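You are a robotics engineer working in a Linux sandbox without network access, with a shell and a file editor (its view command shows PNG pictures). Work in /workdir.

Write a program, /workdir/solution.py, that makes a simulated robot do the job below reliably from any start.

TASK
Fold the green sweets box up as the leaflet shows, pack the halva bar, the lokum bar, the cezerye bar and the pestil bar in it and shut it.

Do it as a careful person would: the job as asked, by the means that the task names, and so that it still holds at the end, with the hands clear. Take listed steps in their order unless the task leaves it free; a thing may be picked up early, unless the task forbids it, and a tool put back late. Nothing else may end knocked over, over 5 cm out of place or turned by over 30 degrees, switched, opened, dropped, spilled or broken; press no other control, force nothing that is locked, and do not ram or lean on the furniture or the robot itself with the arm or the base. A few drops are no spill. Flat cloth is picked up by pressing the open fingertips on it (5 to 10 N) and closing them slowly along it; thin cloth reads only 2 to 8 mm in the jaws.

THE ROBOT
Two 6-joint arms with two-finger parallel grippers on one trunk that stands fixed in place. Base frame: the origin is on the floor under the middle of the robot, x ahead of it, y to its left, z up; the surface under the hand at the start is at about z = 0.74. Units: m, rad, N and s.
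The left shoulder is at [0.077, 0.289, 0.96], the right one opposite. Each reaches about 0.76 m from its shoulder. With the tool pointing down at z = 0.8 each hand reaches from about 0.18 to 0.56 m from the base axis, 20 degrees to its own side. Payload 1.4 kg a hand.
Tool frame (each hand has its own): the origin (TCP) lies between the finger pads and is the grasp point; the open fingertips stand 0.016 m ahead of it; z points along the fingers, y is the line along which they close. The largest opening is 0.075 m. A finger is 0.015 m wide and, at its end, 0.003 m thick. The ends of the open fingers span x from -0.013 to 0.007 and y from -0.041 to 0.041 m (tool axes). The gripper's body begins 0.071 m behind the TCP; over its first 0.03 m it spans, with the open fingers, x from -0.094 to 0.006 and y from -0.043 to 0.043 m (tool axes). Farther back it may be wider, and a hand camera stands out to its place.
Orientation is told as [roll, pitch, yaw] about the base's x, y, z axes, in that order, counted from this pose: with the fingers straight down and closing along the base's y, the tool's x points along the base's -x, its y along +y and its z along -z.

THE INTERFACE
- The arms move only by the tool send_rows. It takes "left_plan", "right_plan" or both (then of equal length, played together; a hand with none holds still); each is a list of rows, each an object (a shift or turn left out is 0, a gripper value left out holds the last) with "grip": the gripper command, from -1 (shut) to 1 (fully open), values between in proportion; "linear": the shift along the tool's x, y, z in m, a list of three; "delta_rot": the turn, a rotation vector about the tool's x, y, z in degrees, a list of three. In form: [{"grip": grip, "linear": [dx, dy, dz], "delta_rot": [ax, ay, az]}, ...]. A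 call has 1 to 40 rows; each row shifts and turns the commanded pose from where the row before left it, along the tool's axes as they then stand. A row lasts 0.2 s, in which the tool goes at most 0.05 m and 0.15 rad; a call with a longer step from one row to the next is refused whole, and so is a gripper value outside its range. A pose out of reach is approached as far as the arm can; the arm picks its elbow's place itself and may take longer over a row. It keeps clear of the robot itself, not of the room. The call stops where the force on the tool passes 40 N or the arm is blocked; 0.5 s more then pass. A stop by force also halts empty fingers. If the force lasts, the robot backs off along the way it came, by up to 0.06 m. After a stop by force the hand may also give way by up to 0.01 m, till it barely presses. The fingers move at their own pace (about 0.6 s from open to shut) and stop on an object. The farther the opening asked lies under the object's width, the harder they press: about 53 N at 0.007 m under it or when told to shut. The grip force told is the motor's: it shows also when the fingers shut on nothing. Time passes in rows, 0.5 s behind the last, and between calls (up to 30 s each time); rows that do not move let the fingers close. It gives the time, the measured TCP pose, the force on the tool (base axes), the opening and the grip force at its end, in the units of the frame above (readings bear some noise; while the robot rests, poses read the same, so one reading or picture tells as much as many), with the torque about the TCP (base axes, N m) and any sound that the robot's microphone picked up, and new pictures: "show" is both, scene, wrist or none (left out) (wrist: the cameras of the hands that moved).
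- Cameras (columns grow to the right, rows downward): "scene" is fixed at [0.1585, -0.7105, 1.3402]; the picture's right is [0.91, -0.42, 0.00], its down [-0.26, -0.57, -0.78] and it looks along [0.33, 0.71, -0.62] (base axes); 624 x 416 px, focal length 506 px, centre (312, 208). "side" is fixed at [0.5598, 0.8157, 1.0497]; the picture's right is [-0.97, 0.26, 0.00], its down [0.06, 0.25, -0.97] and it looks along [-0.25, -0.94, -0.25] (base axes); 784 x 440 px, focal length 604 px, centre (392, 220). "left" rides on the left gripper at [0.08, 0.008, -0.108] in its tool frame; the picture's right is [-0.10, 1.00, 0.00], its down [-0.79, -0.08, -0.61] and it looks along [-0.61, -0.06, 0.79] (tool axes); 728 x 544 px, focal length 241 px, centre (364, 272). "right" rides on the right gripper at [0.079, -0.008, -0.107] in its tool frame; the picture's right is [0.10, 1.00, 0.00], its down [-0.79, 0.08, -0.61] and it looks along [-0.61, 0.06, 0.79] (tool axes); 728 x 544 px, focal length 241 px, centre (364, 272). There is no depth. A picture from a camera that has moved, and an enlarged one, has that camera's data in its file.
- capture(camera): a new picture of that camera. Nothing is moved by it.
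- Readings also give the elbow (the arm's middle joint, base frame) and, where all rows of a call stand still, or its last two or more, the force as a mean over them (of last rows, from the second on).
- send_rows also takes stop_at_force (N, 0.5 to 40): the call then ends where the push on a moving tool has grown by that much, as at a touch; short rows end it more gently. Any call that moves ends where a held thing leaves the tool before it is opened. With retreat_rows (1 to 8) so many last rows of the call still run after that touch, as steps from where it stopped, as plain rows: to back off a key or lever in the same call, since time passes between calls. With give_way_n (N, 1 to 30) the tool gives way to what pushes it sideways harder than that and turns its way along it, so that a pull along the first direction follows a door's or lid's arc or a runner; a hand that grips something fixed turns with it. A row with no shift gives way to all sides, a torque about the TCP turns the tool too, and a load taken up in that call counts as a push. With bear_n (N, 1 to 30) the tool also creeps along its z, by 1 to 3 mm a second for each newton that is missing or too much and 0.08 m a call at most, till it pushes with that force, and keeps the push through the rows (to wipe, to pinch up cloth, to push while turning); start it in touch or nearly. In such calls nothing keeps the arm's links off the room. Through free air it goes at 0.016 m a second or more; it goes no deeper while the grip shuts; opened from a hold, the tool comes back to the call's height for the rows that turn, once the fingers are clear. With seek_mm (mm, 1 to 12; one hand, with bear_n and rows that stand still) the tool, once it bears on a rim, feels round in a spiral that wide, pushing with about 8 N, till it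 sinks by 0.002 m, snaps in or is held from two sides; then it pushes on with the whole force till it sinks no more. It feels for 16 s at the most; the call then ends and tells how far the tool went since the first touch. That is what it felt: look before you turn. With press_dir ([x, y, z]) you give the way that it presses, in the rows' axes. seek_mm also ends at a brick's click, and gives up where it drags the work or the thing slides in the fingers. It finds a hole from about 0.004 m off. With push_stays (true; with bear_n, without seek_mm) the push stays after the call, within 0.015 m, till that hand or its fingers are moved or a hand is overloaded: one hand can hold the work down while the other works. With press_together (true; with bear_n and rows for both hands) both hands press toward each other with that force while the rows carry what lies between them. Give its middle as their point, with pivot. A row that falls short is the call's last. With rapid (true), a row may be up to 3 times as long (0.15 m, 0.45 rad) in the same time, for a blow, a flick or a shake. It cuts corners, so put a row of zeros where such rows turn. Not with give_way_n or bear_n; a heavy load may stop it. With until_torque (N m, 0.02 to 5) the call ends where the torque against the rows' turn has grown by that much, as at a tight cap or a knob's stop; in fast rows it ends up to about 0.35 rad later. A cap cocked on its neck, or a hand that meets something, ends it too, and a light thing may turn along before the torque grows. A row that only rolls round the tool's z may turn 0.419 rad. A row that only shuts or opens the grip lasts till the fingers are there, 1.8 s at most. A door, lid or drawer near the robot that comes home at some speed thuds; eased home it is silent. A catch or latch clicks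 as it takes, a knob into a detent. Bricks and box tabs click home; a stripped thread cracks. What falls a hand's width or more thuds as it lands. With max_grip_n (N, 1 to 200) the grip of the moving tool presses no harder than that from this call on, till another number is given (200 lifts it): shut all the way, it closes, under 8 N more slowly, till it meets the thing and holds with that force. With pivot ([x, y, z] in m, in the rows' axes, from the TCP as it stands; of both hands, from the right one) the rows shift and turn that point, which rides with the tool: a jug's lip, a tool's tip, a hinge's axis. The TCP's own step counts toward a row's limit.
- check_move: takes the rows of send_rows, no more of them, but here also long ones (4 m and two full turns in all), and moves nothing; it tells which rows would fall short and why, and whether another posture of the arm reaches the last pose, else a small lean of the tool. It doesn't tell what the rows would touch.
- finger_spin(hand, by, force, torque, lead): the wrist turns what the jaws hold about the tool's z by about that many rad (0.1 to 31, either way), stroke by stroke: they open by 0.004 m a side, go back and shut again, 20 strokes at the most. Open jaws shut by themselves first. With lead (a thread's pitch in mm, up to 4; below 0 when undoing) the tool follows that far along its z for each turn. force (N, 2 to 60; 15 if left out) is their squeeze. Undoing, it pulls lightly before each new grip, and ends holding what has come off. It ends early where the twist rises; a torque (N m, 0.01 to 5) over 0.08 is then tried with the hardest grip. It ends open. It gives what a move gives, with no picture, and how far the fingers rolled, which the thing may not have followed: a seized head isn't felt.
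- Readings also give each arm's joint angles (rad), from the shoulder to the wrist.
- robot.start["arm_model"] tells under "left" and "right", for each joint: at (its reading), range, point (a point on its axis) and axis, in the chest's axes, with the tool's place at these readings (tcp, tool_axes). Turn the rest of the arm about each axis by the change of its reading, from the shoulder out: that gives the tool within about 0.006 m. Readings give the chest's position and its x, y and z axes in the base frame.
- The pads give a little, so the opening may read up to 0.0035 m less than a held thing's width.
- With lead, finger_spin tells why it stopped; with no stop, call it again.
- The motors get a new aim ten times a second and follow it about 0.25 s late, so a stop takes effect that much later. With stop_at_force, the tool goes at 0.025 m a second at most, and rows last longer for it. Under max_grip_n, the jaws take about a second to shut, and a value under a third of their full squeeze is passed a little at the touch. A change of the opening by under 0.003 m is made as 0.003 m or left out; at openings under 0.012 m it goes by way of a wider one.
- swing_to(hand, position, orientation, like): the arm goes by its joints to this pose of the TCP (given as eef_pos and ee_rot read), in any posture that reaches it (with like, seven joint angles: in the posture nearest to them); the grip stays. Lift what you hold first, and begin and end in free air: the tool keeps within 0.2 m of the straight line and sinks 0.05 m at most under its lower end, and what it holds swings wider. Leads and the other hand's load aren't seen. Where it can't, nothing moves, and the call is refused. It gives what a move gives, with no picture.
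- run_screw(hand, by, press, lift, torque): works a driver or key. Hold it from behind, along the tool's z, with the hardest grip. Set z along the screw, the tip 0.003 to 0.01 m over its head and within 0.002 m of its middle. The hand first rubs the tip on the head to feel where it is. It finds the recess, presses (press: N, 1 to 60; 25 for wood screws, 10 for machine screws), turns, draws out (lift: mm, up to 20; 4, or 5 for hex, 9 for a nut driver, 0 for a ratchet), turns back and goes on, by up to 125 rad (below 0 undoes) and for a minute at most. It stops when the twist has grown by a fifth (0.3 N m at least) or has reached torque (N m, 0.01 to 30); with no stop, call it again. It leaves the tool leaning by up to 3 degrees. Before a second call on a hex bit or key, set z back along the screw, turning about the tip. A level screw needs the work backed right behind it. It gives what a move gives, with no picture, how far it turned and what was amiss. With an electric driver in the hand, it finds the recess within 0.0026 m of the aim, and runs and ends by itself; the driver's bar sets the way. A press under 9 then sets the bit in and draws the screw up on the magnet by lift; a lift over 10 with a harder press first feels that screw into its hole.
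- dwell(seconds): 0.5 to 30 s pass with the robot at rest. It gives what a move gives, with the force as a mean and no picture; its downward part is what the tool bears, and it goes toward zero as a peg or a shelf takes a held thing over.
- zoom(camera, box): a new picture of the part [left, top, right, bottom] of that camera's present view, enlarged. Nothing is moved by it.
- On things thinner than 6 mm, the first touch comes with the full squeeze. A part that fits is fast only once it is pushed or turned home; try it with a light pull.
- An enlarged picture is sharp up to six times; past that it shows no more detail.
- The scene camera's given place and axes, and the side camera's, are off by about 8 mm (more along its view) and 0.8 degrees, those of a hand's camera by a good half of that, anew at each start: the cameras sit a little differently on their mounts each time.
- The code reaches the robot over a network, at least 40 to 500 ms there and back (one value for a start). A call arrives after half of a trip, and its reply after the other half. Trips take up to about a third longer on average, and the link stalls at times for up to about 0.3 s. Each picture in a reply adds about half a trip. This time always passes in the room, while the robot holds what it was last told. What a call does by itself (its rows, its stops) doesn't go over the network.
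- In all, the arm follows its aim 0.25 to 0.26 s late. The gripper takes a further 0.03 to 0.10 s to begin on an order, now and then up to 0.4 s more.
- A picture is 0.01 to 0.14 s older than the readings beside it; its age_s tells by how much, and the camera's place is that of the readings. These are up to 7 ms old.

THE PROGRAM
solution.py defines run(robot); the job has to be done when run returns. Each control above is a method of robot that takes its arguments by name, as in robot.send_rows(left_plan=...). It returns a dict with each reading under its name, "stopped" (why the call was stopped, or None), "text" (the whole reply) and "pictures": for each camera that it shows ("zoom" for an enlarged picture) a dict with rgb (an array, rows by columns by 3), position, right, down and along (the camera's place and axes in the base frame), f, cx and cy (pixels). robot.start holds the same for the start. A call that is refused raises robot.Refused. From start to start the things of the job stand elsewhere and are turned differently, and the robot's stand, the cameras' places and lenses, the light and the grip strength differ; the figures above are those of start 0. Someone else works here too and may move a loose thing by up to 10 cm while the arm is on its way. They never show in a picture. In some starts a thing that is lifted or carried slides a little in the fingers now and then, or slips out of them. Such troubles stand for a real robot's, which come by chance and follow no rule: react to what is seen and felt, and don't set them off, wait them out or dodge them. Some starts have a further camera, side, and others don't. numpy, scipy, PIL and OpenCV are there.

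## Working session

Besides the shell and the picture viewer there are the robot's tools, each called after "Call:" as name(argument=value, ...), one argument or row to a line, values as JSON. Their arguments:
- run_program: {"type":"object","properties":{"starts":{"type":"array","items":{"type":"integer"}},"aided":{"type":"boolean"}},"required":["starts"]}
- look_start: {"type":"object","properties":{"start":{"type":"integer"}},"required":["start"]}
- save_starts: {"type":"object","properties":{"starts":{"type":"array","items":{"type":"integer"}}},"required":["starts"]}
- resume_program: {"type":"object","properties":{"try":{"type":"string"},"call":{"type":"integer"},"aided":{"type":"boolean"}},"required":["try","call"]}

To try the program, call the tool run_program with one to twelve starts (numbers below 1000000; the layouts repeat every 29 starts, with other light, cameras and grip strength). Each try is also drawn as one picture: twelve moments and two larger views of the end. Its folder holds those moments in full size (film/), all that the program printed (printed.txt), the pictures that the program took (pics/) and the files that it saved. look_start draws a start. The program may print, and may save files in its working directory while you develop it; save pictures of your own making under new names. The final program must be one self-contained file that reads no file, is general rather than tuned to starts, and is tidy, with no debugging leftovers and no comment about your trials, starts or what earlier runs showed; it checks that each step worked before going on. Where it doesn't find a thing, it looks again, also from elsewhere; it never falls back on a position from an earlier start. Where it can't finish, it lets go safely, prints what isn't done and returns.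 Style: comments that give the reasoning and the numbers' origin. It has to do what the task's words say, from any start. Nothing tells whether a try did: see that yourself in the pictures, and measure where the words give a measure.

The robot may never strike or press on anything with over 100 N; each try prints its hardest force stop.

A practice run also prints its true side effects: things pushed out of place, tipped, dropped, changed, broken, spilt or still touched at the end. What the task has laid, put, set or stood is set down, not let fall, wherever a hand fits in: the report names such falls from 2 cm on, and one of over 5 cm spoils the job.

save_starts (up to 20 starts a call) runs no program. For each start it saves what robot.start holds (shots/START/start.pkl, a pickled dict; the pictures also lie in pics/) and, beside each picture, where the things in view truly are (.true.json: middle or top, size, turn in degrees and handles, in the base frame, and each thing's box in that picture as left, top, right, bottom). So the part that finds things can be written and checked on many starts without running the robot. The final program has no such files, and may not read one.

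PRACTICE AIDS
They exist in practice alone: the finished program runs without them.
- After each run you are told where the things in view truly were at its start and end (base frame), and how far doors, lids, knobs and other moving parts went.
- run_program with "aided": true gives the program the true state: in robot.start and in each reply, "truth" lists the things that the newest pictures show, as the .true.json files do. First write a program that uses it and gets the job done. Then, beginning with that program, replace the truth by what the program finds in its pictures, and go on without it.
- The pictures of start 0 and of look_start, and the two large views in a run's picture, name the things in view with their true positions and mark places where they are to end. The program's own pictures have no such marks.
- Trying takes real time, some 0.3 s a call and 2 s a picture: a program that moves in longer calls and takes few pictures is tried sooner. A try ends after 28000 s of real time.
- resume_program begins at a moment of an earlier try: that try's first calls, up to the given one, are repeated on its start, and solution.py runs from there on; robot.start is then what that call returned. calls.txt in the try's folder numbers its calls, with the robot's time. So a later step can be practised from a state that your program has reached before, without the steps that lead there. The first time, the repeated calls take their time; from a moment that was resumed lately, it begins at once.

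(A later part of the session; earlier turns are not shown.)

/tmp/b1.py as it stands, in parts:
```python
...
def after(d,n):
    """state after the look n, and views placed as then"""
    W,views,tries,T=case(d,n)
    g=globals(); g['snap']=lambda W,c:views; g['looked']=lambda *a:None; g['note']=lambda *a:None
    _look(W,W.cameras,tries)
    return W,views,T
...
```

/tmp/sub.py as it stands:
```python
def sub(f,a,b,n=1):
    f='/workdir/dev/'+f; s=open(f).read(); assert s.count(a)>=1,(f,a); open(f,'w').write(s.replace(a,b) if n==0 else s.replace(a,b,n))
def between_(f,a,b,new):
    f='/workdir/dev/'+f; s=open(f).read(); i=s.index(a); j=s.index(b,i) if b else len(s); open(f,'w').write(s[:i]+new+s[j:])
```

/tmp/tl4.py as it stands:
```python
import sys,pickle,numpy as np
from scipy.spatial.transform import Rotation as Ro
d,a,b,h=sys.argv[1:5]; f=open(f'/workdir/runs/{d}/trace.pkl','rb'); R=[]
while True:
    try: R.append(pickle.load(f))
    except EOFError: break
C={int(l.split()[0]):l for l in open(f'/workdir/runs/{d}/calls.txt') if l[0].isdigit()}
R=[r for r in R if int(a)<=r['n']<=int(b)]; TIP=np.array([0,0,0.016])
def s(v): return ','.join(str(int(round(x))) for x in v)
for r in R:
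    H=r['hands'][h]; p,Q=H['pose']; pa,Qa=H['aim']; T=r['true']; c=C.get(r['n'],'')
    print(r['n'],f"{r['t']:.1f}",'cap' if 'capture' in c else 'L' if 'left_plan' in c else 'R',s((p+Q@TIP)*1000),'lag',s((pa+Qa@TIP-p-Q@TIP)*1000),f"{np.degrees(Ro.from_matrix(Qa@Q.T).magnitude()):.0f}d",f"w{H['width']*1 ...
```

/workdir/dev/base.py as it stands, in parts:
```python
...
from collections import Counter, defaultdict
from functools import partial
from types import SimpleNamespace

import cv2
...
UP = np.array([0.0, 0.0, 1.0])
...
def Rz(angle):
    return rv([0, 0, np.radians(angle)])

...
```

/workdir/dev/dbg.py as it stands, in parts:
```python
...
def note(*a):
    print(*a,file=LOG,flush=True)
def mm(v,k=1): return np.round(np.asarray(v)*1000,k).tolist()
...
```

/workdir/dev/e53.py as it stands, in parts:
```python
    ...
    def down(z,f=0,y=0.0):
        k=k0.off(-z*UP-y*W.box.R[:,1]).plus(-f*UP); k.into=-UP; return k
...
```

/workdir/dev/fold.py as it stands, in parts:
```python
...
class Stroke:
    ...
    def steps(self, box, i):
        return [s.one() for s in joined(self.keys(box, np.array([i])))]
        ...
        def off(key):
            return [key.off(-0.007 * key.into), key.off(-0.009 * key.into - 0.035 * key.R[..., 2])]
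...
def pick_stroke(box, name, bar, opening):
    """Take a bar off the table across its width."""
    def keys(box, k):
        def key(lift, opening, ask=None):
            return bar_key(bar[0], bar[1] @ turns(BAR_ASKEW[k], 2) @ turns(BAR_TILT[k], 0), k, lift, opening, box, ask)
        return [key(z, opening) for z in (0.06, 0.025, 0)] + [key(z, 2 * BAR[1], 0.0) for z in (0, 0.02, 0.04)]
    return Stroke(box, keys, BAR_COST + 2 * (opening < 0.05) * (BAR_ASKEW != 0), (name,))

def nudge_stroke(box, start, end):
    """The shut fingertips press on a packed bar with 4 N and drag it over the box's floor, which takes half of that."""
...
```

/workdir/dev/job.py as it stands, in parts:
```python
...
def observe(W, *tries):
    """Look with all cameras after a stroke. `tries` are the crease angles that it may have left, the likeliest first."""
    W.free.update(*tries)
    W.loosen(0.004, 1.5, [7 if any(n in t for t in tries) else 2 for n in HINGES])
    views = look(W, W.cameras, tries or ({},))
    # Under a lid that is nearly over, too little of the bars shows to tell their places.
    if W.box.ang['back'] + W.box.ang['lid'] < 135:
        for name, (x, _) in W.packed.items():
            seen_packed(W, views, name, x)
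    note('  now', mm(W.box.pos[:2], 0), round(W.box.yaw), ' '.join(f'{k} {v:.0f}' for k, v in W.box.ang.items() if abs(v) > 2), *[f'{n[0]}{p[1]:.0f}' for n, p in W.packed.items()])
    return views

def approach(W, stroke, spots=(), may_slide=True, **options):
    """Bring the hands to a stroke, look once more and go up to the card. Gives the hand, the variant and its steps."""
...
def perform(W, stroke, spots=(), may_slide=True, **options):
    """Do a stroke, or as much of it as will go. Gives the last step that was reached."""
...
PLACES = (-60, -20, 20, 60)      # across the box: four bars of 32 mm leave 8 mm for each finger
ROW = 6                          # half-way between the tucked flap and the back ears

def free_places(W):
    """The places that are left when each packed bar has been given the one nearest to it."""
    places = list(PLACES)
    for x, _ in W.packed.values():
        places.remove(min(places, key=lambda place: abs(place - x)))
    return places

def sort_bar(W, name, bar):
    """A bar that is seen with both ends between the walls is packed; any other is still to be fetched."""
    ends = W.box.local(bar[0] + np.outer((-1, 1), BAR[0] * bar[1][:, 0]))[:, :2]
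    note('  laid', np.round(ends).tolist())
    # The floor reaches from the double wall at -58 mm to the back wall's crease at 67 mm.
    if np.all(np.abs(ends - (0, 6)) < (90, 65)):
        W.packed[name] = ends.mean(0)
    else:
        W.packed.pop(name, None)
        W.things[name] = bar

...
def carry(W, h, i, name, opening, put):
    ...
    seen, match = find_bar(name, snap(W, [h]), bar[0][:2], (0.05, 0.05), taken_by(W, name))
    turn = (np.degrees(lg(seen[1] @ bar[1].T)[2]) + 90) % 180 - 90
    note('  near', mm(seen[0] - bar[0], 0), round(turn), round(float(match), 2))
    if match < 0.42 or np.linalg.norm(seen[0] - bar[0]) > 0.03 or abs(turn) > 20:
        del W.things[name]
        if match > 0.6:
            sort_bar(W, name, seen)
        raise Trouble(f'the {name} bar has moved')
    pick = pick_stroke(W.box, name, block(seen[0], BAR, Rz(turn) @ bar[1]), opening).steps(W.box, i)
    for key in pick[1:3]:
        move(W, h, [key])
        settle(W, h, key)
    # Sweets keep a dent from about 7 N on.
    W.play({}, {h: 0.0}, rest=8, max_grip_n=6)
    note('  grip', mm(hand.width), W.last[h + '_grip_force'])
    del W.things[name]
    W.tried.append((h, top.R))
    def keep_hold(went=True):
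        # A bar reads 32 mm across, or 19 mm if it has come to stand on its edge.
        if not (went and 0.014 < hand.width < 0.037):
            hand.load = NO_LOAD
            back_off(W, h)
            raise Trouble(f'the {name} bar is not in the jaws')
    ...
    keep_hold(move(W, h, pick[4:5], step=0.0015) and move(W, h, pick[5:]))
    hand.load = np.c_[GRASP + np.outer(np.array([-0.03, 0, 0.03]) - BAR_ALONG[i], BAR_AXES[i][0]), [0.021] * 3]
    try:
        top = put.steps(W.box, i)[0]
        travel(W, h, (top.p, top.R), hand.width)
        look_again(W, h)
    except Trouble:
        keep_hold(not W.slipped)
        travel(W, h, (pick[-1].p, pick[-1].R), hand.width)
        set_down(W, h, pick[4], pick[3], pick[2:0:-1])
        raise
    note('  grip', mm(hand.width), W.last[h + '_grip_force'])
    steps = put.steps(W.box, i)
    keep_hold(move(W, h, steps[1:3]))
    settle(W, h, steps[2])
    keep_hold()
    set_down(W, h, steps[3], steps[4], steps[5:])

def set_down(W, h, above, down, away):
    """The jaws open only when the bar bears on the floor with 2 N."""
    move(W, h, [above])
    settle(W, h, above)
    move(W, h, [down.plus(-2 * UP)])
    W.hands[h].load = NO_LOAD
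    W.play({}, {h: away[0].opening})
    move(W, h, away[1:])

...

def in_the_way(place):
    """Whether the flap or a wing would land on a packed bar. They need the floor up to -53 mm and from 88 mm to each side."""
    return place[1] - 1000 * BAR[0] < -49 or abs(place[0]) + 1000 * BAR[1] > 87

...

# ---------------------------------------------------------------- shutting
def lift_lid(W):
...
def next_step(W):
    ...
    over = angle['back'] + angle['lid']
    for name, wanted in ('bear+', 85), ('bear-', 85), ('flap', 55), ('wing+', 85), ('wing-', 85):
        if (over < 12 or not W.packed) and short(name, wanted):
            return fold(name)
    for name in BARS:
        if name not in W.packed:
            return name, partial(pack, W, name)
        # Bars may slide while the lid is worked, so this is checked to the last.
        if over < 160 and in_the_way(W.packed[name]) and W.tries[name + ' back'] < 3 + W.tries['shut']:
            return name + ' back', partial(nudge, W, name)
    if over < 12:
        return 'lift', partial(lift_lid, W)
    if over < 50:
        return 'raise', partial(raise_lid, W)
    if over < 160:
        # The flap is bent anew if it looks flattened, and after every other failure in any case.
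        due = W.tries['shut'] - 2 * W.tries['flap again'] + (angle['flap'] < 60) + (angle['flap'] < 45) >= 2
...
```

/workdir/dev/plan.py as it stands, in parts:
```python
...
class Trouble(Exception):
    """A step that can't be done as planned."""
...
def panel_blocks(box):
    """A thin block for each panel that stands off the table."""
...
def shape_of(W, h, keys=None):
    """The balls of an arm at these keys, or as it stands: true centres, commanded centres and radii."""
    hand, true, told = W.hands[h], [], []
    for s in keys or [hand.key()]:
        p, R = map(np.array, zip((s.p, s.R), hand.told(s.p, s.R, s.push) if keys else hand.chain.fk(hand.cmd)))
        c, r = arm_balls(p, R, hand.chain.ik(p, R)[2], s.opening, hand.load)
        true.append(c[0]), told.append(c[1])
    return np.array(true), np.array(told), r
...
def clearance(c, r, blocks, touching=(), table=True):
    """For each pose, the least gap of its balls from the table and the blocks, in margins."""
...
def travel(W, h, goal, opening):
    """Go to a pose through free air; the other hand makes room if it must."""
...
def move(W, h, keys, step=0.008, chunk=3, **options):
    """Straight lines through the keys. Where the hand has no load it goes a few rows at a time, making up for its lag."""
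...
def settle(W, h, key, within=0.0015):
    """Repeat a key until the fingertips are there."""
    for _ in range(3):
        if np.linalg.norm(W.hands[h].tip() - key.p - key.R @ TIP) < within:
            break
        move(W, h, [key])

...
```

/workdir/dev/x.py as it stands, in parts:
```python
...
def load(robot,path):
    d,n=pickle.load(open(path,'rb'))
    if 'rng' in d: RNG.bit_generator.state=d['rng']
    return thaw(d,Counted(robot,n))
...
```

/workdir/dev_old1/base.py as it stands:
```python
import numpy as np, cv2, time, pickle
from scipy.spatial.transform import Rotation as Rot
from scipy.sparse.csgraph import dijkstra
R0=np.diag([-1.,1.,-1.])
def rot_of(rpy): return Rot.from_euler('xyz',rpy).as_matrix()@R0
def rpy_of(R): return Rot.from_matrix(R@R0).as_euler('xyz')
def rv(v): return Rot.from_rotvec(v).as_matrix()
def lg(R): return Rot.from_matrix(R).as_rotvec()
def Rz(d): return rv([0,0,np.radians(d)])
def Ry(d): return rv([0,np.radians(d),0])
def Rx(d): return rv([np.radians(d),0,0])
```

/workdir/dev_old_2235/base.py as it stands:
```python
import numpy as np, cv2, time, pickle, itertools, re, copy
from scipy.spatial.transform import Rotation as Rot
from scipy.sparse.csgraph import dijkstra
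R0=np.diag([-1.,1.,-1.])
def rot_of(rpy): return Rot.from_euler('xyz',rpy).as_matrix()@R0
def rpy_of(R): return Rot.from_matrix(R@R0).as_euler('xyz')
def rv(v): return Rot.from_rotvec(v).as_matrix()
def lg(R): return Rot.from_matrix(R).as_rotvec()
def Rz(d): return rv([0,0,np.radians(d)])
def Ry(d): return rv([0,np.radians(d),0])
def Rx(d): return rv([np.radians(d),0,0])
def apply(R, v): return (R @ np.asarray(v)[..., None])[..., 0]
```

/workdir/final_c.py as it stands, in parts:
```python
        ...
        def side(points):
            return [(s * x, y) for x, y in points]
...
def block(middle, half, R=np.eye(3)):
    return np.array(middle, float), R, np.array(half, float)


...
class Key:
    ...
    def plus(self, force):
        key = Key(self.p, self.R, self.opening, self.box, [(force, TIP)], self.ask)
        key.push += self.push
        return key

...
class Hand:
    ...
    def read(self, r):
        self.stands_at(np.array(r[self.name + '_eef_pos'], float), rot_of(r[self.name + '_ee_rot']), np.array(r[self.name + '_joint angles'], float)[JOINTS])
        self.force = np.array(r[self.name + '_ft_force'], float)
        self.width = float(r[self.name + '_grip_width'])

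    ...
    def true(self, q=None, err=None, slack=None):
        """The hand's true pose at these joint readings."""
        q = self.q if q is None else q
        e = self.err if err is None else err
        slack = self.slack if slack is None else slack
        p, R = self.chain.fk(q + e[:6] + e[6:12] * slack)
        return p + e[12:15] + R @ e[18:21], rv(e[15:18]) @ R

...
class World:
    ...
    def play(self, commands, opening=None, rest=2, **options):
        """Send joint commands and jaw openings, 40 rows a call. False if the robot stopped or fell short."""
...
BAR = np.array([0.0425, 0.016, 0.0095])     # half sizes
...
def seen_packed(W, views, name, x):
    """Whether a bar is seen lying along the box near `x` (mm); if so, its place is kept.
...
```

```bash
cd /workdir && cp -r dev dev_old_0106 && cat > /tmp/p12.py <<'EOF'
exec(open('/tmp/sub.py').read())
between_('job.py','def free_places','def sort_bar','''def own_places(W):
    """The place that each packed bar is given: in their order across the box, as near as can be to where they lie."""
    names = sorted(W.packed, key=lambda name: W.packed[name][0])
    return dict(zip(names, min(combinations(PLACES, len(names)), key=lambda xs: sum((x - W.packed[n][0]) ** 2 for x, n in zip(xs, names)))))

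def free_places(W):
    return [x for x in PLACES if x not in own_places(W).values()]

''')
sub('base.py','from functools import partial\n','from functools import partial\nfrom itertools import combinations\n')
sub('job.py','''        for name, (x, _) in W.packed.items():
            seen_packed(W, views, name, x)
''','''        for name, (x, _) in W.packed.items():
            # A jolt may have sent a bar across the box.
            for shift in 0, 24, -24, 48, -48, 72, -72:
                if abs(x + shift) < 90 and seen_packed(W, views, name, x + shift):
                    break
''')
between_('job.py','''    pick = pick_stroke(W.box, name, block(seen[0]''','''    def keep_hold''','''    W.things[name] = block(seen[0], BAR, Rz(turn) @ bar[1])
    pick = pick_stroke(W.box, name, W.things[name], opening).steps(W.box, i)
    W.tried.append((h, top.R))
    balls, _, radii = shape_of(W, h, pick[1:3])
    if clearance(balls, radii, panel_blocks(W.box), table=False).min() < 0:
        raise Trouble(f'the {name} bar lies too near the box for this grip')
    del W.things[name]
    for key in pick[1:3]:
        if not lower(W, h, key):
            # Pressed on, the soft arm would be a loaded spring, and strike the table when the finger slips off.
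            move(W, h, pick[:1])
            raise Trouble('a finger has come down on something')
    # Sweets keep a dent from about 7 N on.
    W.play({}, {h: 0.0}, rest=8, max_grip_n=6)
    note('  grip', mm(hand.width), W.last[h + '_grip_force'])
    def put_back():
        travel(W, h, (pick[-1].p, pick[-1].R), hand.width)
        lower(W, h, pick[4])
        set_down(W, h, pick[3], pick[2:0:-1])
''')
sub('job.py','''        travel(W, h, (pick[-1].p, pick[-1].R), hand.width)
        set_down(W, h, pick[4], pick[3], pick[2:0:-1])
        raise
''','''        put_back()
        raise
''')
between_('job.py','''    set_down(W, h, steps[3], steps[4], steps[5:])''','''    move(W, h, [down.plus(-2 * UP)])''','''    if not lower(W, h, steps[3]) and W.packed and W.tries[name] < 4:
        keep_hold(move(W, h, steps[2::-1]))
        put_back()
        raise Trouble(f'the {name} bar has come down on something')
    set_down(W, h, steps[4], steps[5:])

def lower(W, h, key):
    """Go down to a key. False if the hand stays higher than its joints' friction can account for."""
    hand = W.hands[h]
    move(W, h, [key])
    settle(W, h, key)
    return hand.true()[0][2] - hand.true(hand.aim)[0][2] < 0.0085

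def set_down(W, h, down, away):
    """The jaws open only when the bar bears on the floor with 2 N."""
''')
between_('job.py','def in_the_way','# ---------------------------------------------------------------- shutting','''def in_the_way(W, name):
    """Whether another bar, the flap or a wing would land on a packed bar. The last two need the floor up to -53 mm
    and from 88 mm to each side."""
    (x, y), (length, width, _) = W.packed[name], 2000 * BAR
    return y - length / 2 < -49 or abs(x) + width / 2 > 87 or any(abs(x - place) < width for place in free_places(W))

def nudge(W, name):
    """Drag a packed bar back to its place."""
    place = np.array([own_places(W)[name], ROW])
    perform(W, nudge_stroke(W.box, W.packed[name], place))
    W.packed[name] = place
    observe(W)

''')
sub('job.py','in_the_way(W.packed[name])','in_the_way(W, name)')
EOF
python3 /tmp/p12.py; grep -n "^BAR =" dev/*.py; head -30 dev/base.py; grep -n "def lid_over" -A12 dev/fold.py; sed -n 342,372p dev/fold.py; python3 /tmp/tl4.py 112_start1048 120 128 left; python3 /tmp/tl4.py 112_start1048 120 128 right; sed -n 18,34p runs/112_start1048/log.txt | cut -c1-180
cat > /tmp/c4.py <<'EOF'
exec(open('/tmp/b1.py').read().split("if __name__")[0])
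from multiprocessing import Pool
def one(d):
    out=[]; kept={}
    for f in sorted(glob.glob(f'/workdir/runs/{d}/look_*.pkl')):
        D,cams,tries=pickle.load(open(f,'rb'))
        if not D['packed'] or len(cams)<3: continue
        try: W,views,T=after(d,int(f[-8:-4]))
        except Exception as e: continue
        globals()['look']=lambda *a:views
        W.packed={k:kept.get(k,v) for k,v in W.packed.items()}
        old=dict(W.packed); observe(W); kept=dict(W.packed)
        out+=[f'{f[-8:-4]} {k[0]} {np.round(old[k]).astype(int).tolist()}>{np.round(v).astype(int).tolist()}' for k,v in W.packed.items() if abs(v[0]-old[k][0])>8]
        out+=[f'{f[-8:-4]} way:{k[0]}' for k in W.packed if in_the_way(W,k)]
    return d,out
with Pool(8) as P:
    for d,o in P.map(one,[f'112_start{s}' for s in range(1043,1055)]): print(d,' | '.join(o))
EOF
cat /tmp/b1.py | head -30; nproc; time timeout 280 python3 /tmp/c4.py
```

```text
dev/see.py:53:BAR = np.array([0.0425, 0.016, 0.0095])     # half sizes
"""Fold the green sweets box, pack the four bars in it and shut it.

The leaflet's order: both sides up, the four ears in, the front wall up, its top and the inner wall rolled over
until the tabs click, the lid's flap and wings up, (the bars go in here), the lid over, and its flap tucked in.

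The box is a model of 15 stiff panels on 14 creases. Its outline is fitted to the pictures after each stroke,
together with the errors of the arms and cameras, so the hands are placed as their own cameras see the box.
The next step always follows from the fitted state: one that has not worked is done again, from another side.
Each stroke is worked out in many variants, and the one with the most room for both arms is taken; where there
is none, the box is first slid to a better place.

Lengths are in m and angles in degrees, unless a comment says otherwise; places on the box are in mm.
"""
import copy
import itertools
import re
from collections import Counter, defaultdict
from functools import partial
from itertools import combinations
from types import SimpleNamespace

import cv2
import numpy as np
from scipy.sparse.csgraph import dijkstra
from scipy.spatial.transform import Rotation

RNG = np.random.default_rng(0)

# ---------------------------------------------------------------- rotations
UP = np.array([0.0, 0.0, 1.0])
521:def lid_over(box, total):
522-    """The back wall's and the lid's creases when the lid is pushed over: the wall goes on until it meets the ears."""
523-    lid = max(box.ang['lid'], total - 90.5)
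524-    return {'back': total - lid, 'lid': lid}
525-
526-# The flap's tip passes the front wall's top when the lid is 163 degrees over, and clears it if it is bent by 98 degrees or more.
527-# The back wall gives way and the box may slide, so the finger goes 9 mm farther. At 167 it has to leave.
528-TUCKING = (155, 155, 155, 155, 159, 162, 165, 167)
529-def tuck_stroke(box, bent=118):
530-    """Shut fingertips push the flap in until it is `bent` that far, and keep it so while the lid comes down."""
531-    x, lean, toward, spin = grid((0, 30, -30), (36, 44, 52), np.arange(-130, -49, 20), np.arange(0, 360, 15))
532-    R_all, loose = leaning(lean, toward, spin), min(box.ang['flap'], bent)
533-    def keys(box, k):
        for angles, turn in zip(path, turned):
            b, R = box.with_(angles), box.R @ rv(follow[k, None] * turn) @ R_all[k]
            p, uv = np.zeros((len(k), 3)), np.zeros((len(k), 2))
            for n in np.unique(j[k]):
                p[j[k] == n], uv[j[k] == n] = touch(b, name, spots[n], R[j[k] == n], 0.0, face)
            outward, away = normal(b, name, face), way_off(b, name, face)
            key = Key(p, R, 0.0, b, [(-carry * np.clip(-outward[2] / 0.5 - 0.3, 0, 1) * away, TIP)])
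            # Bad are a contact near the crease, a finger that points away from the face, and one that overhangs a low edge.
            key.into, key.cost = -away, 30 * np.maximum(lever(name, np.array(spots[0]) / 1000) - 0.004 - lever(name, uv), 0)
            key.cost += 0.3 * np.maximum(R[..., 2] @ outward, 0)
            key.rise = np.clip(-2 * outward[2], 0, 1) * np.clip((outward[2] + 0.94) * 8, 0, 1)
            if outward[2] < -0.6:
                rays = SHUT_EDGES @ R.transpose(0, 2, 1)
                height, ahead = rays[..., 2] - rays[..., 2].min(1, keepdims=True), -rays @ away
                ramp = np.degrees((np.where(height < 0.004, ahead, -1).max(1) - np.where(height < 0.018, ahead, -1).max(1)) / 0.014)
                key.cost += 0.004 * (25 - np.degrees(-R[..., 2] @ away)).clip(0) + 0.04 * np.maximum(-12 - ramp, 0)
            out.append(key)
        def off(key):
            return [key.off(-0.007 * key.into), key.off(-0.009 * key.into - 0.035 * key.R[..., 2])]
        ends, peak = off(out[0])[::-1] + off(out[-1]), out[len(there) - 1]
        # Leaning the force downward, as far as friction allows, keeps it from shoving the box.
        down = (peak.into - 0.4 * UP) / np.linalg.norm(peak.into - 0.4 * UP)
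        hard = [peak.plus(u * crush * down) for u in (0.25, 0.5, 0.75, 1, 1, 1, 1, 0.6, 0.25) if crush]
        for key in out[len(there):]:
            key.into = None
        return ends[:2] + out[:len(there)] + hard + out[len(there):] + ends[2:]
    return Stroke(box, keys, 0.002 * lean + 0.04 * j + 0.15 * follow, (name, *touching))

def jaw_axes(out, tilt, side, flip):
    """Tool axes, in the box's, with the jaws closing along the bearing `out`; `tilt` lifts the outer finger."""
    return Rz(out) @ Ry(-tilt) @ turns(side, 0) @ turns(flip, 2) @ R0
124 213.7 R 289,-66,793 lag -1,0,0 0d w74 | box 377,-21
125 215.2 R 289,-66,794 lag -1,0,0 0d w74 | box 377,-21
126 216.2 R 289,-66,794 lag -1,0,0 0d w74 | box 377,-21
127 222.0 R 289,-66,795 lag -1,0,-1 0d w0 | box 377,-21
128 225.7 R 425,-23,767 lag -2,1,-1 0d w0 | box 377,-21
124 213.7 R 229,-243,835 lag 12,156,-59 73d w0 | box 377,-21
125 215.2 R 231,-94,769 lag 10,7,6 4d w0 | box 377,-21
126 216.2 R 239,-89,772 lag 2,3,3 1d w0 | box 377,-21
127 222.0 R 239,-89,772 lag 2,3,4 1d w0 | box 377,-21
128 225.7 R 239,-89,772 lag 3,3,4 1d w0 | box 377,-21
look 33 r 93/113 off [11.0, -3.0, 1.0] -1 
SHORT ["ch, approached as far as the arm can: row 7 (row 7: the arm would meet the robot's body; short by 0.004 m and 0.017 rad)"]
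look 36 l 93/119 off [13.0, -3.0, 1.0] -1 
look 78 lrss 712/888 off [14.0, -5.0, 1.0] 0 fear+ -32/-36
  now [326.0, 14.0] 19 side+ 86 fear+ -32 bear+ -36
STEP side- edge #1 call 81 t 136 real 268 cpu 28
SLIDE -9 [ 0.065 -0.042 -1.578]
READY left 41 1.06
RESYNC right True [1.0, 1.0, 2.0] 1.1
  after [1.0, -0.0, -2.0] 0.4
look 89 l 155/203 off [15.0, -4.0, 1.0] 0 fear+ -32/-36
look 105 lrss 999/1202 off [12.0, -6.0, 0.0] -1 fear+ -32/-36
  now [390.0, -27.0] 17 side+ 86 fear+ -32 bear+ -37
READY left 14 1.05
look 111 l 122/157 off [12.0, -7.0, 0.0] -1 
look 120 lrss 858/1061 off [12.0, -7.0, 0.0] -1 
  now [389.0, -28.0] 17 side+ 86 fear+ -35 bear+ -36 side- 18
exec(open('/workdir/dev/lk.py').read())
def after(d,n):
    """state after the look n, and views placed as then"""
    W,views,tries,T=case(d,n)
    g=globals(); g['snap']=lambda W,c:views; g['looked']=lambda *a:None; g['note']=lambda *a:None
    _look(W,W.cameras,tries)
    return W,views,T
if __name__=='__main__':
    W,views,T=after('108_start1014',1208)
    crops(W.box,views,'/tmp/v1.png',marks=False)
    for name,x in (('halva',-20),('lokum',20)):
        for vs in [views]+[[v] for v in views]:
            b,m=find_bar(name,vs,W.box.at(x,0)[:2],(0.03,0.03)); print(name,[v.camera for v in vs],np.round(W.box.local(b[0])),round(float(m),2))
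2
real	4m40.036s
user	0m0.421s
sys	0m0.081s
```

```bash
cd /workdir && ls -la dev | head -120 && head -30 dev/base.py && grep -n "itertools\|combinations" dev/*.py | grep -v "^dev/e"
```

```text
total 2544
drwxr-xr-x  2 agent agent    4096 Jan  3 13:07 .
drwxr-xr-x 22 agent agent    4096 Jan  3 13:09 ..
-rw-r--r--  1 agent agent    2054 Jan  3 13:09 base.py
-rw-r--r--  1 agent agent    2237 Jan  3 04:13 build.py
-rw-r--r--  1 agent agent   17622 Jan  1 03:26 cal20.pkl
-rw-r--r--  1 agent agent   22832 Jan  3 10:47 core.py
-rw-r--r--  1 agent agent    1682 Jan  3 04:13 dbg.py
-rw-r--r--  1 agent agent     815 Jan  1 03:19 e1.py
-rw-r--r--  1 agent agent    1996 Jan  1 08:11 e10.py
-rw-r--r--  1 agent agent    2229 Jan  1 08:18 e11.py
-rw-r--r--  1 agent agent    3368 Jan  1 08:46 e12.py
-rw-r--r--  1 agent agent    2072 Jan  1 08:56 e13.py
-rw-r--r--  1 agent agent    2718 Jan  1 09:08 e14.py
-rw-r--r--  1 agent agent     697 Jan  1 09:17 e15.py
-rw-r--r--  1 agent agent     444 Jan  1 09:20 e16.py
-rw-r--r--  1 agent agent     774 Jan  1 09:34 e17.py
-rw-r--r--  1 agent agent    1494 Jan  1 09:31 e18.py
-rw-r--r--  1 agent agent    1139 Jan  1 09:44 e19.py
-rw-r--r--  1 agent agent     505 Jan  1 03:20 e2.py
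-rw-r--r--  1 agent agent    1910 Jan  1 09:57 e20.py
-rw-r--r--  1 agent agent     417 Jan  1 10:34 e21.py
-rw-r--r--  1 agent agent     341 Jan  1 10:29 e22.py
-rw-r--r--  1 agent agent     262 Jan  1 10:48 e23.py
-rw-r--r--  1 agent agent     437 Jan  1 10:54 e24.py
-rw-r--r--  1 agent agent     134 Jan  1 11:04 e25.py
-rw-r--r--  1 agent agent     280 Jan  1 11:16 e26.py
-rw-r--r--  1 agent agent    1721 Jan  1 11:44 e27.py
-rw-r--r--  1 agent agent     230 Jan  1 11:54 e28.py
-rw-r--r--  1 agent agent    1216 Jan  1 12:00 e29.py
-rw-r--r--  1 agent agent     969 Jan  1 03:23 e3.py
-rw-r--r--  1 agent agent     899 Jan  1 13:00 e30.py
-rw-r--r--  1 agent agent     488 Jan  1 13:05 e31.py
-rw-r--r--  1 agent agent    1772 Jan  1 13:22 e32.py
-rw-r--r--  1 agent agent    2012 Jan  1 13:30 e33.py
-rw-r--r--  1 agent agent     348 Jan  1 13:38 e34.py
-rw-r--r--  1 agent agent     298 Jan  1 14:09 e35.py
-rw-r--r--  1 agent agent     233 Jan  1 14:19 e36.py
-rw-r--r--  1 agent agent     747 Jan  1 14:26 e37.py
-rw-r--r--  1 agent agent     848 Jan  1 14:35 e38.py
-rw-r--r--  1 agent agent     728 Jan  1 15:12 e39.py
-rw-r--r--  1 agent agent    1122 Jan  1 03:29 e4.py
-rw-r--r--  1 agent agent     212 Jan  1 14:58 e40.py
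-rw-r--r--  1 agent agent     241 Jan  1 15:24 e41.py
-rw-r--r--  1 agent agent     229 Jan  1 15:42 e42.py
-rw-r--r--  1 agent agent     461 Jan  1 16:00 e43.py
-rw-r--r--  1 agent agent    1619 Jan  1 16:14 e44.py
-rw-r--r--  1 agent agent     983 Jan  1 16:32 e45.py
-rw-r--r--  1 agent agent    1407 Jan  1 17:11 e46.py
-rw-r--r--  1 agent agent     702 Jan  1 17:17 e47.py
-rw-r--r--  1 agent agent     958 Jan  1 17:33 e48.py
-rw-r--r--  1 agent agent    1254 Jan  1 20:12 e49.py
-rw-r--r--  1 agent agent     836 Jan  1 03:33 e5.py
-rw-r--r--  1 agent agent     968 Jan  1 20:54 e50.py
-rw-r--r--  1 agent agent     230 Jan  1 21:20 e51.py
-rw-r--r--  1 agent agent     327 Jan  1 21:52 e52.py
-rw-r--r--  1 agent agent     902 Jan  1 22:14 e53.py
-rw-r--r--  1 agent agent     302 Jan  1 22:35 e54.py
-rw-r--r--  1 agent agent     361 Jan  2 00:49 e55.py
-rw-r--r--  1 agent agent    1294 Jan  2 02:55 e56.py
-rw-r--r--  1 agent agent     893 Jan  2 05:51 e57.py
-rw-r--r--  1 agent agent     416 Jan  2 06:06 e58.py
-rw-r--r--  1 agent agent     528 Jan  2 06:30 e59.py
-rw-r--r--  1 agent agent    1067 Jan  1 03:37 e6.py
-rw-r--r--  1 agent agent     394 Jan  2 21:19 e60.py
-rw-r--r--  1 agent agent     440 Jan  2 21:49 e61.py
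-rw-r--r--  1 agent agent     822 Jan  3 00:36 e62.py
-rw-r--r--  1 agent agent     383 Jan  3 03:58 e63.py
-rw-r--r--  1 agent agent     345 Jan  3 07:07 e64.py
-rw-r--r--  1 agent agent    1571 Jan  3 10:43 e65.py
-rw-r--r--  1 agent agent    1636 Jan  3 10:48 e66.py
-rw-r--r--  1 agent agent      22 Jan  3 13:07 e67.py
-rw-r--r--  1 agent agent    1542 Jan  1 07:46 e7.py
-rw-r--r--  1 agent agent    2180 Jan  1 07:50 e8.py
-rw-r--r--  1 agent agent    2133 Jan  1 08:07 e9.py
-rw-r--r--  1 agent agent    2509 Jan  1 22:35 eye.py
-rw-r--r--  1 agent agent     456 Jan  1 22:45 f1.py
-rw-r--r--  1 agent agent    1053 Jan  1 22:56 f2.py
-rw-r--r--  1 agent agent    1117 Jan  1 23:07 f3.py
-rw-r--r--  1 agent agent     573 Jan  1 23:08 f4.py
-rw-r--r--  1 agent agent     691 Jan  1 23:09 f5.py
-rw-r--r--  1 agent agent    2017 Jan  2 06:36 feas.py
-rw-r--r--  1 agent agent   38089 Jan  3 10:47 fold.py
-rw-r--r--  1 agent agent     216 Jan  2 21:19 full.py
-rw-r--r--  1 agent agent   29640 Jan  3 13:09 job.py
-rw-r--r--  1 agent agent    7266 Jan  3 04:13 kin.py
-rwxr-xr-x  1 agent agent      50 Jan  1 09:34 last.sh
-rw-r--r--  1 agent agent 1627065 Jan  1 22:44 lay.pkl
-rw-r--r--  1 agent agent     887 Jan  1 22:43 lay.py
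-rwxr-xr-x  1 agent agent     150 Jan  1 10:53 lg.sh
-rw-r--r--  1 agent agent    2066 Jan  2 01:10 lk.py
-rwxr-xr-x  1 agent agent     182 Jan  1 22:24 mk.sh
-rw-r--r--  1 agent agent   11966 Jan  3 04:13 model.py
-rw-r--r--  1 agent agent     669 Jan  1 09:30 mont.py
-rw-r--r--  1 agent agent    3624 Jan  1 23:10 off.py
-rw-r--r--  1 agent agent    2629 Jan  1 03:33 oldfit.py
-rw-r--r--  1 agent agent    1086 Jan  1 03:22 outl.py
-rw-r--r--  1 agent agent   12489 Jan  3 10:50 plan.py
-rw-r--r--  1 agent agent  119597 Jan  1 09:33 probe.pkl
-rw-r--r--  1 agent agent  194354 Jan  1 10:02 probe2.pkl
-rw-r--r--  1 agent agent    1067 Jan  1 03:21 rect.py
-rw-r--r--  1 agent agent     595 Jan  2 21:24 res.py
-rw-r--r--  1 agent agent    1206 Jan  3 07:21 sab.py
-rw-r--r--  1 agent agent     654 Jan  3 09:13 sab2.py
-rw-r--r--  1 agent agent    1810 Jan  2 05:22 sc.py
-rw-r--r--  1 agent agent    2264 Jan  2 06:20 sc2.py
-rw-r--r--  1 agent agent    1537 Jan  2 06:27 sc3.py
-rw-r--r--  1 agent agent   16711 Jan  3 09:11 see.py
-rwxr-xr-x  1 agent agent     275 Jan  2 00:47 sl.sh
-rw-r--r--  1 agent agent    1658 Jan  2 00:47 st.py
-rw-r--r--  1 agent agent     507 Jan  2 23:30 sum.py
-rw-r--r--  1 agent agent     767 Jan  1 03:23 t1.py
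-rw-r--r--  1 agent agent     992 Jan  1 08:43 t10.py
-rw-r--r--  1 agent agent     952 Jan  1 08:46 t11.py
-rw-r--r--  1 agent agent    1369 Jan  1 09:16 t12.py
-rw-r--r--  1 agent agent     917 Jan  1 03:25 t2.py
-rw-r--r--  1 agent agent     620 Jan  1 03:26 t3.py
-rw-r--r--  1 agent agent    2223 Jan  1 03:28 t4.py
-rw-r--r--  1 agent agent     524 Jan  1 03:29 t5.py
-rw-r--r--  1 agent agent    1628 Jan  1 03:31 t6.py
"""Fold the green sweets box, pack the four bars in it and shut it.

The leaflet's order: both sides up, the four ears in, the front wall up, its top and the inner wall rolled over
until the tabs click, the lid's flap and wings up, (the bars go in here), the lid over, and its flap tucked in.

The box is a model of 15 stiff panels on 14 creases. Its outline is fitted to the pictures after each stroke,
together with the errors of the arms and cameras, so the hands are placed as their own cameras see the box.
The next step always follows from the fitted state: one that has not worked is done again, from another side.
Each stroke is worked out in many variants, and the one with the most room for both arms is taken; where there
is none, the box is first slid to a better place.

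Lengths are in m and angles in degrees, unless a comment says otherwise; places on the box are in mm.
"""
import copy
import itertools
import re
from collections import Counter, defaultdict
from functools import partial
from itertools import combinations
from types import SimpleNamespace

import cv2
import numpy as np
from scipy.sparse.csgraph import dijkstra
from scipy.spatial.transform import Rotation

RNG = np.random.default_rng(0)

# ---------------------------------------------------------------- rotations
UP = np.array([0.0, 0.0, 1.0])
dev/base.py:15:import itertools
dev/base.py:19:from itertools import combinations
dev/fold.py:257:        for d in itertools.islice((d for d in tries if slide_path(W, d) is not None), 20):
dev/job.py:174:    return dict(zip(names, min(combinations(PLACES, len(names)), key=lambda xs: sum((x - W.packed[n][0]) ** 2 for x, n in zip(xs, names)))))
```

```bash
cd /workdir && diff dev_old_0106/job.py dev/job.py; cat /tmp/b6.py; cat /tmp/c4.py; ps aux | grep python | head
```

```text
11c11,14
<             seen_packed(W, views, name, x)
---
>             # A jolt may have sent a bar across the box.
>             for shift in 0, 24, -24, 48, -48, 72, -72:
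>                 if abs(x + shift) < 90 and seen_packed(W, views, name, x + shift):
>                     break
167a171,175
> def own_places(W):
>     """The place that each packed bar is given: in their order across the box, as near as can be to where they lie."""
>     names = sorted(W.packed, key=lambda name: W.packed[name][0])
>     return dict(zip(names, min(combinations(PLACES, len(names)), key=lambda xs: sum((x - W.packed[n][0]) ** 2 for x, n in zip(xs, names)))))
> 
169,173c177
<     """The places that are left when each packed bar has been given the one nearest to it."""
<     places = list(PLACES)
<     for x, _ in W.packed.values():
<         places.remove(min(places, key=lambda place: abs(place - x)))
<     return places
---
>     return [x for x in PLACES if x not in own_places(W).values()]
280c284,290
<     pick = pick_stroke(W.box, name, block(seen[0], BAR, Rz(turn) @ bar[1]), opening).steps(W.box, i)
---
>     W.things[name] = block(seen[0], BAR, Rz(turn) @ bar[1])
>     pick = pick_stroke(W.box, name, W.things[name], opening).steps(W.box, i)
>     W.tried.append((h, top.R))
>     balls, _, radii = shape_of(W, h, pick[1:3])
>     if clearance(balls, radii, panel_blocks(W.box), table=False).min() < 0:
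>         raise Trouble(f'the {name} bar lies too near the box for this grip')
>     del W.things[name]
282,283c292,295
<         move(W, h, [key])
<         settle(W, h, key)
---
>         if not lower(W, h, key):
>             # Pressed on, the soft arm would be a loaded spring, and strike the table when the finger slips off.
>             move(W, h, pick[:1])
>             raise Trouble('a finger has come down on something')
287,288c299,302
<     del W.things[name]
<     W.tried.append((h, top.R))
---
>     def put_back():
>         travel(W, h, (pick[-1].p, pick[-1].R), hand.width)
>         lower(W, h, pick[4])
>         set_down(W, h, pick[3], pick[2:0:-1])
305,306c319
<         travel(W, h, (pick[-1].p, pick[-1].R), hand.width)
<         set_down(W, h, pick[4], pick[3], pick[2:0:-1])
---
>         put_back()
313c326,337
<     set_down(W, h, steps[3], steps[4], steps[5:])
---
>     if not lower(W, h, steps[3]) and W.packed and W.tries[name] < 4:
>         keep_hold(move(W, h, steps[2::-1]))
>         put_back()
>         raise Trouble(f'the {name} bar has come down on something')
>     set_down(W, h, steps[4], steps[5:])
> 
> def lower(W, h, key):
>     """Go down to a key. False if the hand stays higher than its joints' friction can account for."""
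>     hand = W.hands[h]
>     move(W, h, [key])
>     settle(W, h, key)
>     return hand.true()[0][2] - hand.true(hand.aim)[0][2] < 0.0085
315c339
< def set_down(W, h, above, down, away):
---
> def set_down(W, h, down, away):
317,318d340
<     move(W, h, [above])
<     settle(W, h, above)
333,335c355,359
< def in_the_way(place):
<     """Whether the flap or a wing would land on a packed bar. They need the floor up to -53 mm and from 88 mm to each side."""
<     return place[1] - 1000 * BAR[0] < -49 or abs(place[0]) + 1000 * BAR[1] > 87
---
> def in_the_way(W, name):
>     """Whether another bar, the flap or a wing would land on a packed bar. The last two need the floor up to -53 mm
>     and from 88 mm to each side."""
>     (x, y), (length, width, _) = W.packed[name], 2000 * BAR
>     return y - length / 2 < -49 or abs(x) + width / 2 > 87 or any(abs(x - place) < width for place in free_places(W))
338,340c362,365
<     """Drag a bar away from the walls."""
<     place = W.packed[name]
<     perform(W, nudge_stroke(W.box, place, np.array([np.clip(place[0], PLACES[0], PLACES[-1]), ROW])))
---
>     """Drag a packed bar back to its place."""
>     place = np.array([own_places(W)[name], ROW])
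>     perform(W, nudge_stroke(W.box, W.packed[name], place))
>     W.packed[name] = place
499c524
<         if over < 160 and in_the_way(W.packed[name]) and W.tries[name + ' back'] < 3 + W.tries['shut']:
---
>         if over < 160 and in_the_way(W, name) and W.tries[name + ' back'] < 3 + W.tries['shut']:
exec(open('/tmp/b1.py').read().split("if __name__")[0])
W,views,T=after('108_start1008',1188); look=lambda *a:views; note=print
import time; t=time.time(); observe(W); print(W.packed,time.time()-t,next_step(W)[0])
del W.packed['halva']; check_bar(W,'halva',W.box.at(20,0),20); print(W.packed)
offline(W); look=lambda *a:views
nudge(W,'halva'); print(W.stat)
exec(open('/tmp/b1.py').read().split("if __name__")[0])
from multiprocessing import Pool
def one(d):
    out=[]; kept={}
    for f in sorted(glob.glob(f'/workdir/runs/{d}/look_*.pkl')):
        D,cams,tries=pickle.load(open(f,'rb'))
        if not D['packed'] or len(cams)<3: continue
        try: W,views,T=after(d,int(f[-8:-4]))
        except Exception as e: continue
        globals()['look']=lambda *a:views
        W.packed={k:kept.get(k,v) for k,v in W.packed.items()}
        old=dict(W.packed); observe(W); kept=dict(W.packed)
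        out+=[f'{f[-8:-4]} {k[0]} {np.round(old[k]).astype(int).tolist()}>{np.round(v).astype(int).tolist()}' for k,v in W.packed.items() if abs(v[0]-old[k][0])>8]
        out+=[f'{f[-8:-4]} way:{k[0]}' for k in W.packed if in_the_way(W,k)]
    return d,out
with Pool(8) as P:
    for d,o in P.map(one,[f'112_start{s}' for s in range(1043,1055)]): print(d,' | '.join(o))
agent     7899  0.0  0.0   4320  2668 ?        S    13:14   0:00 grep python
```

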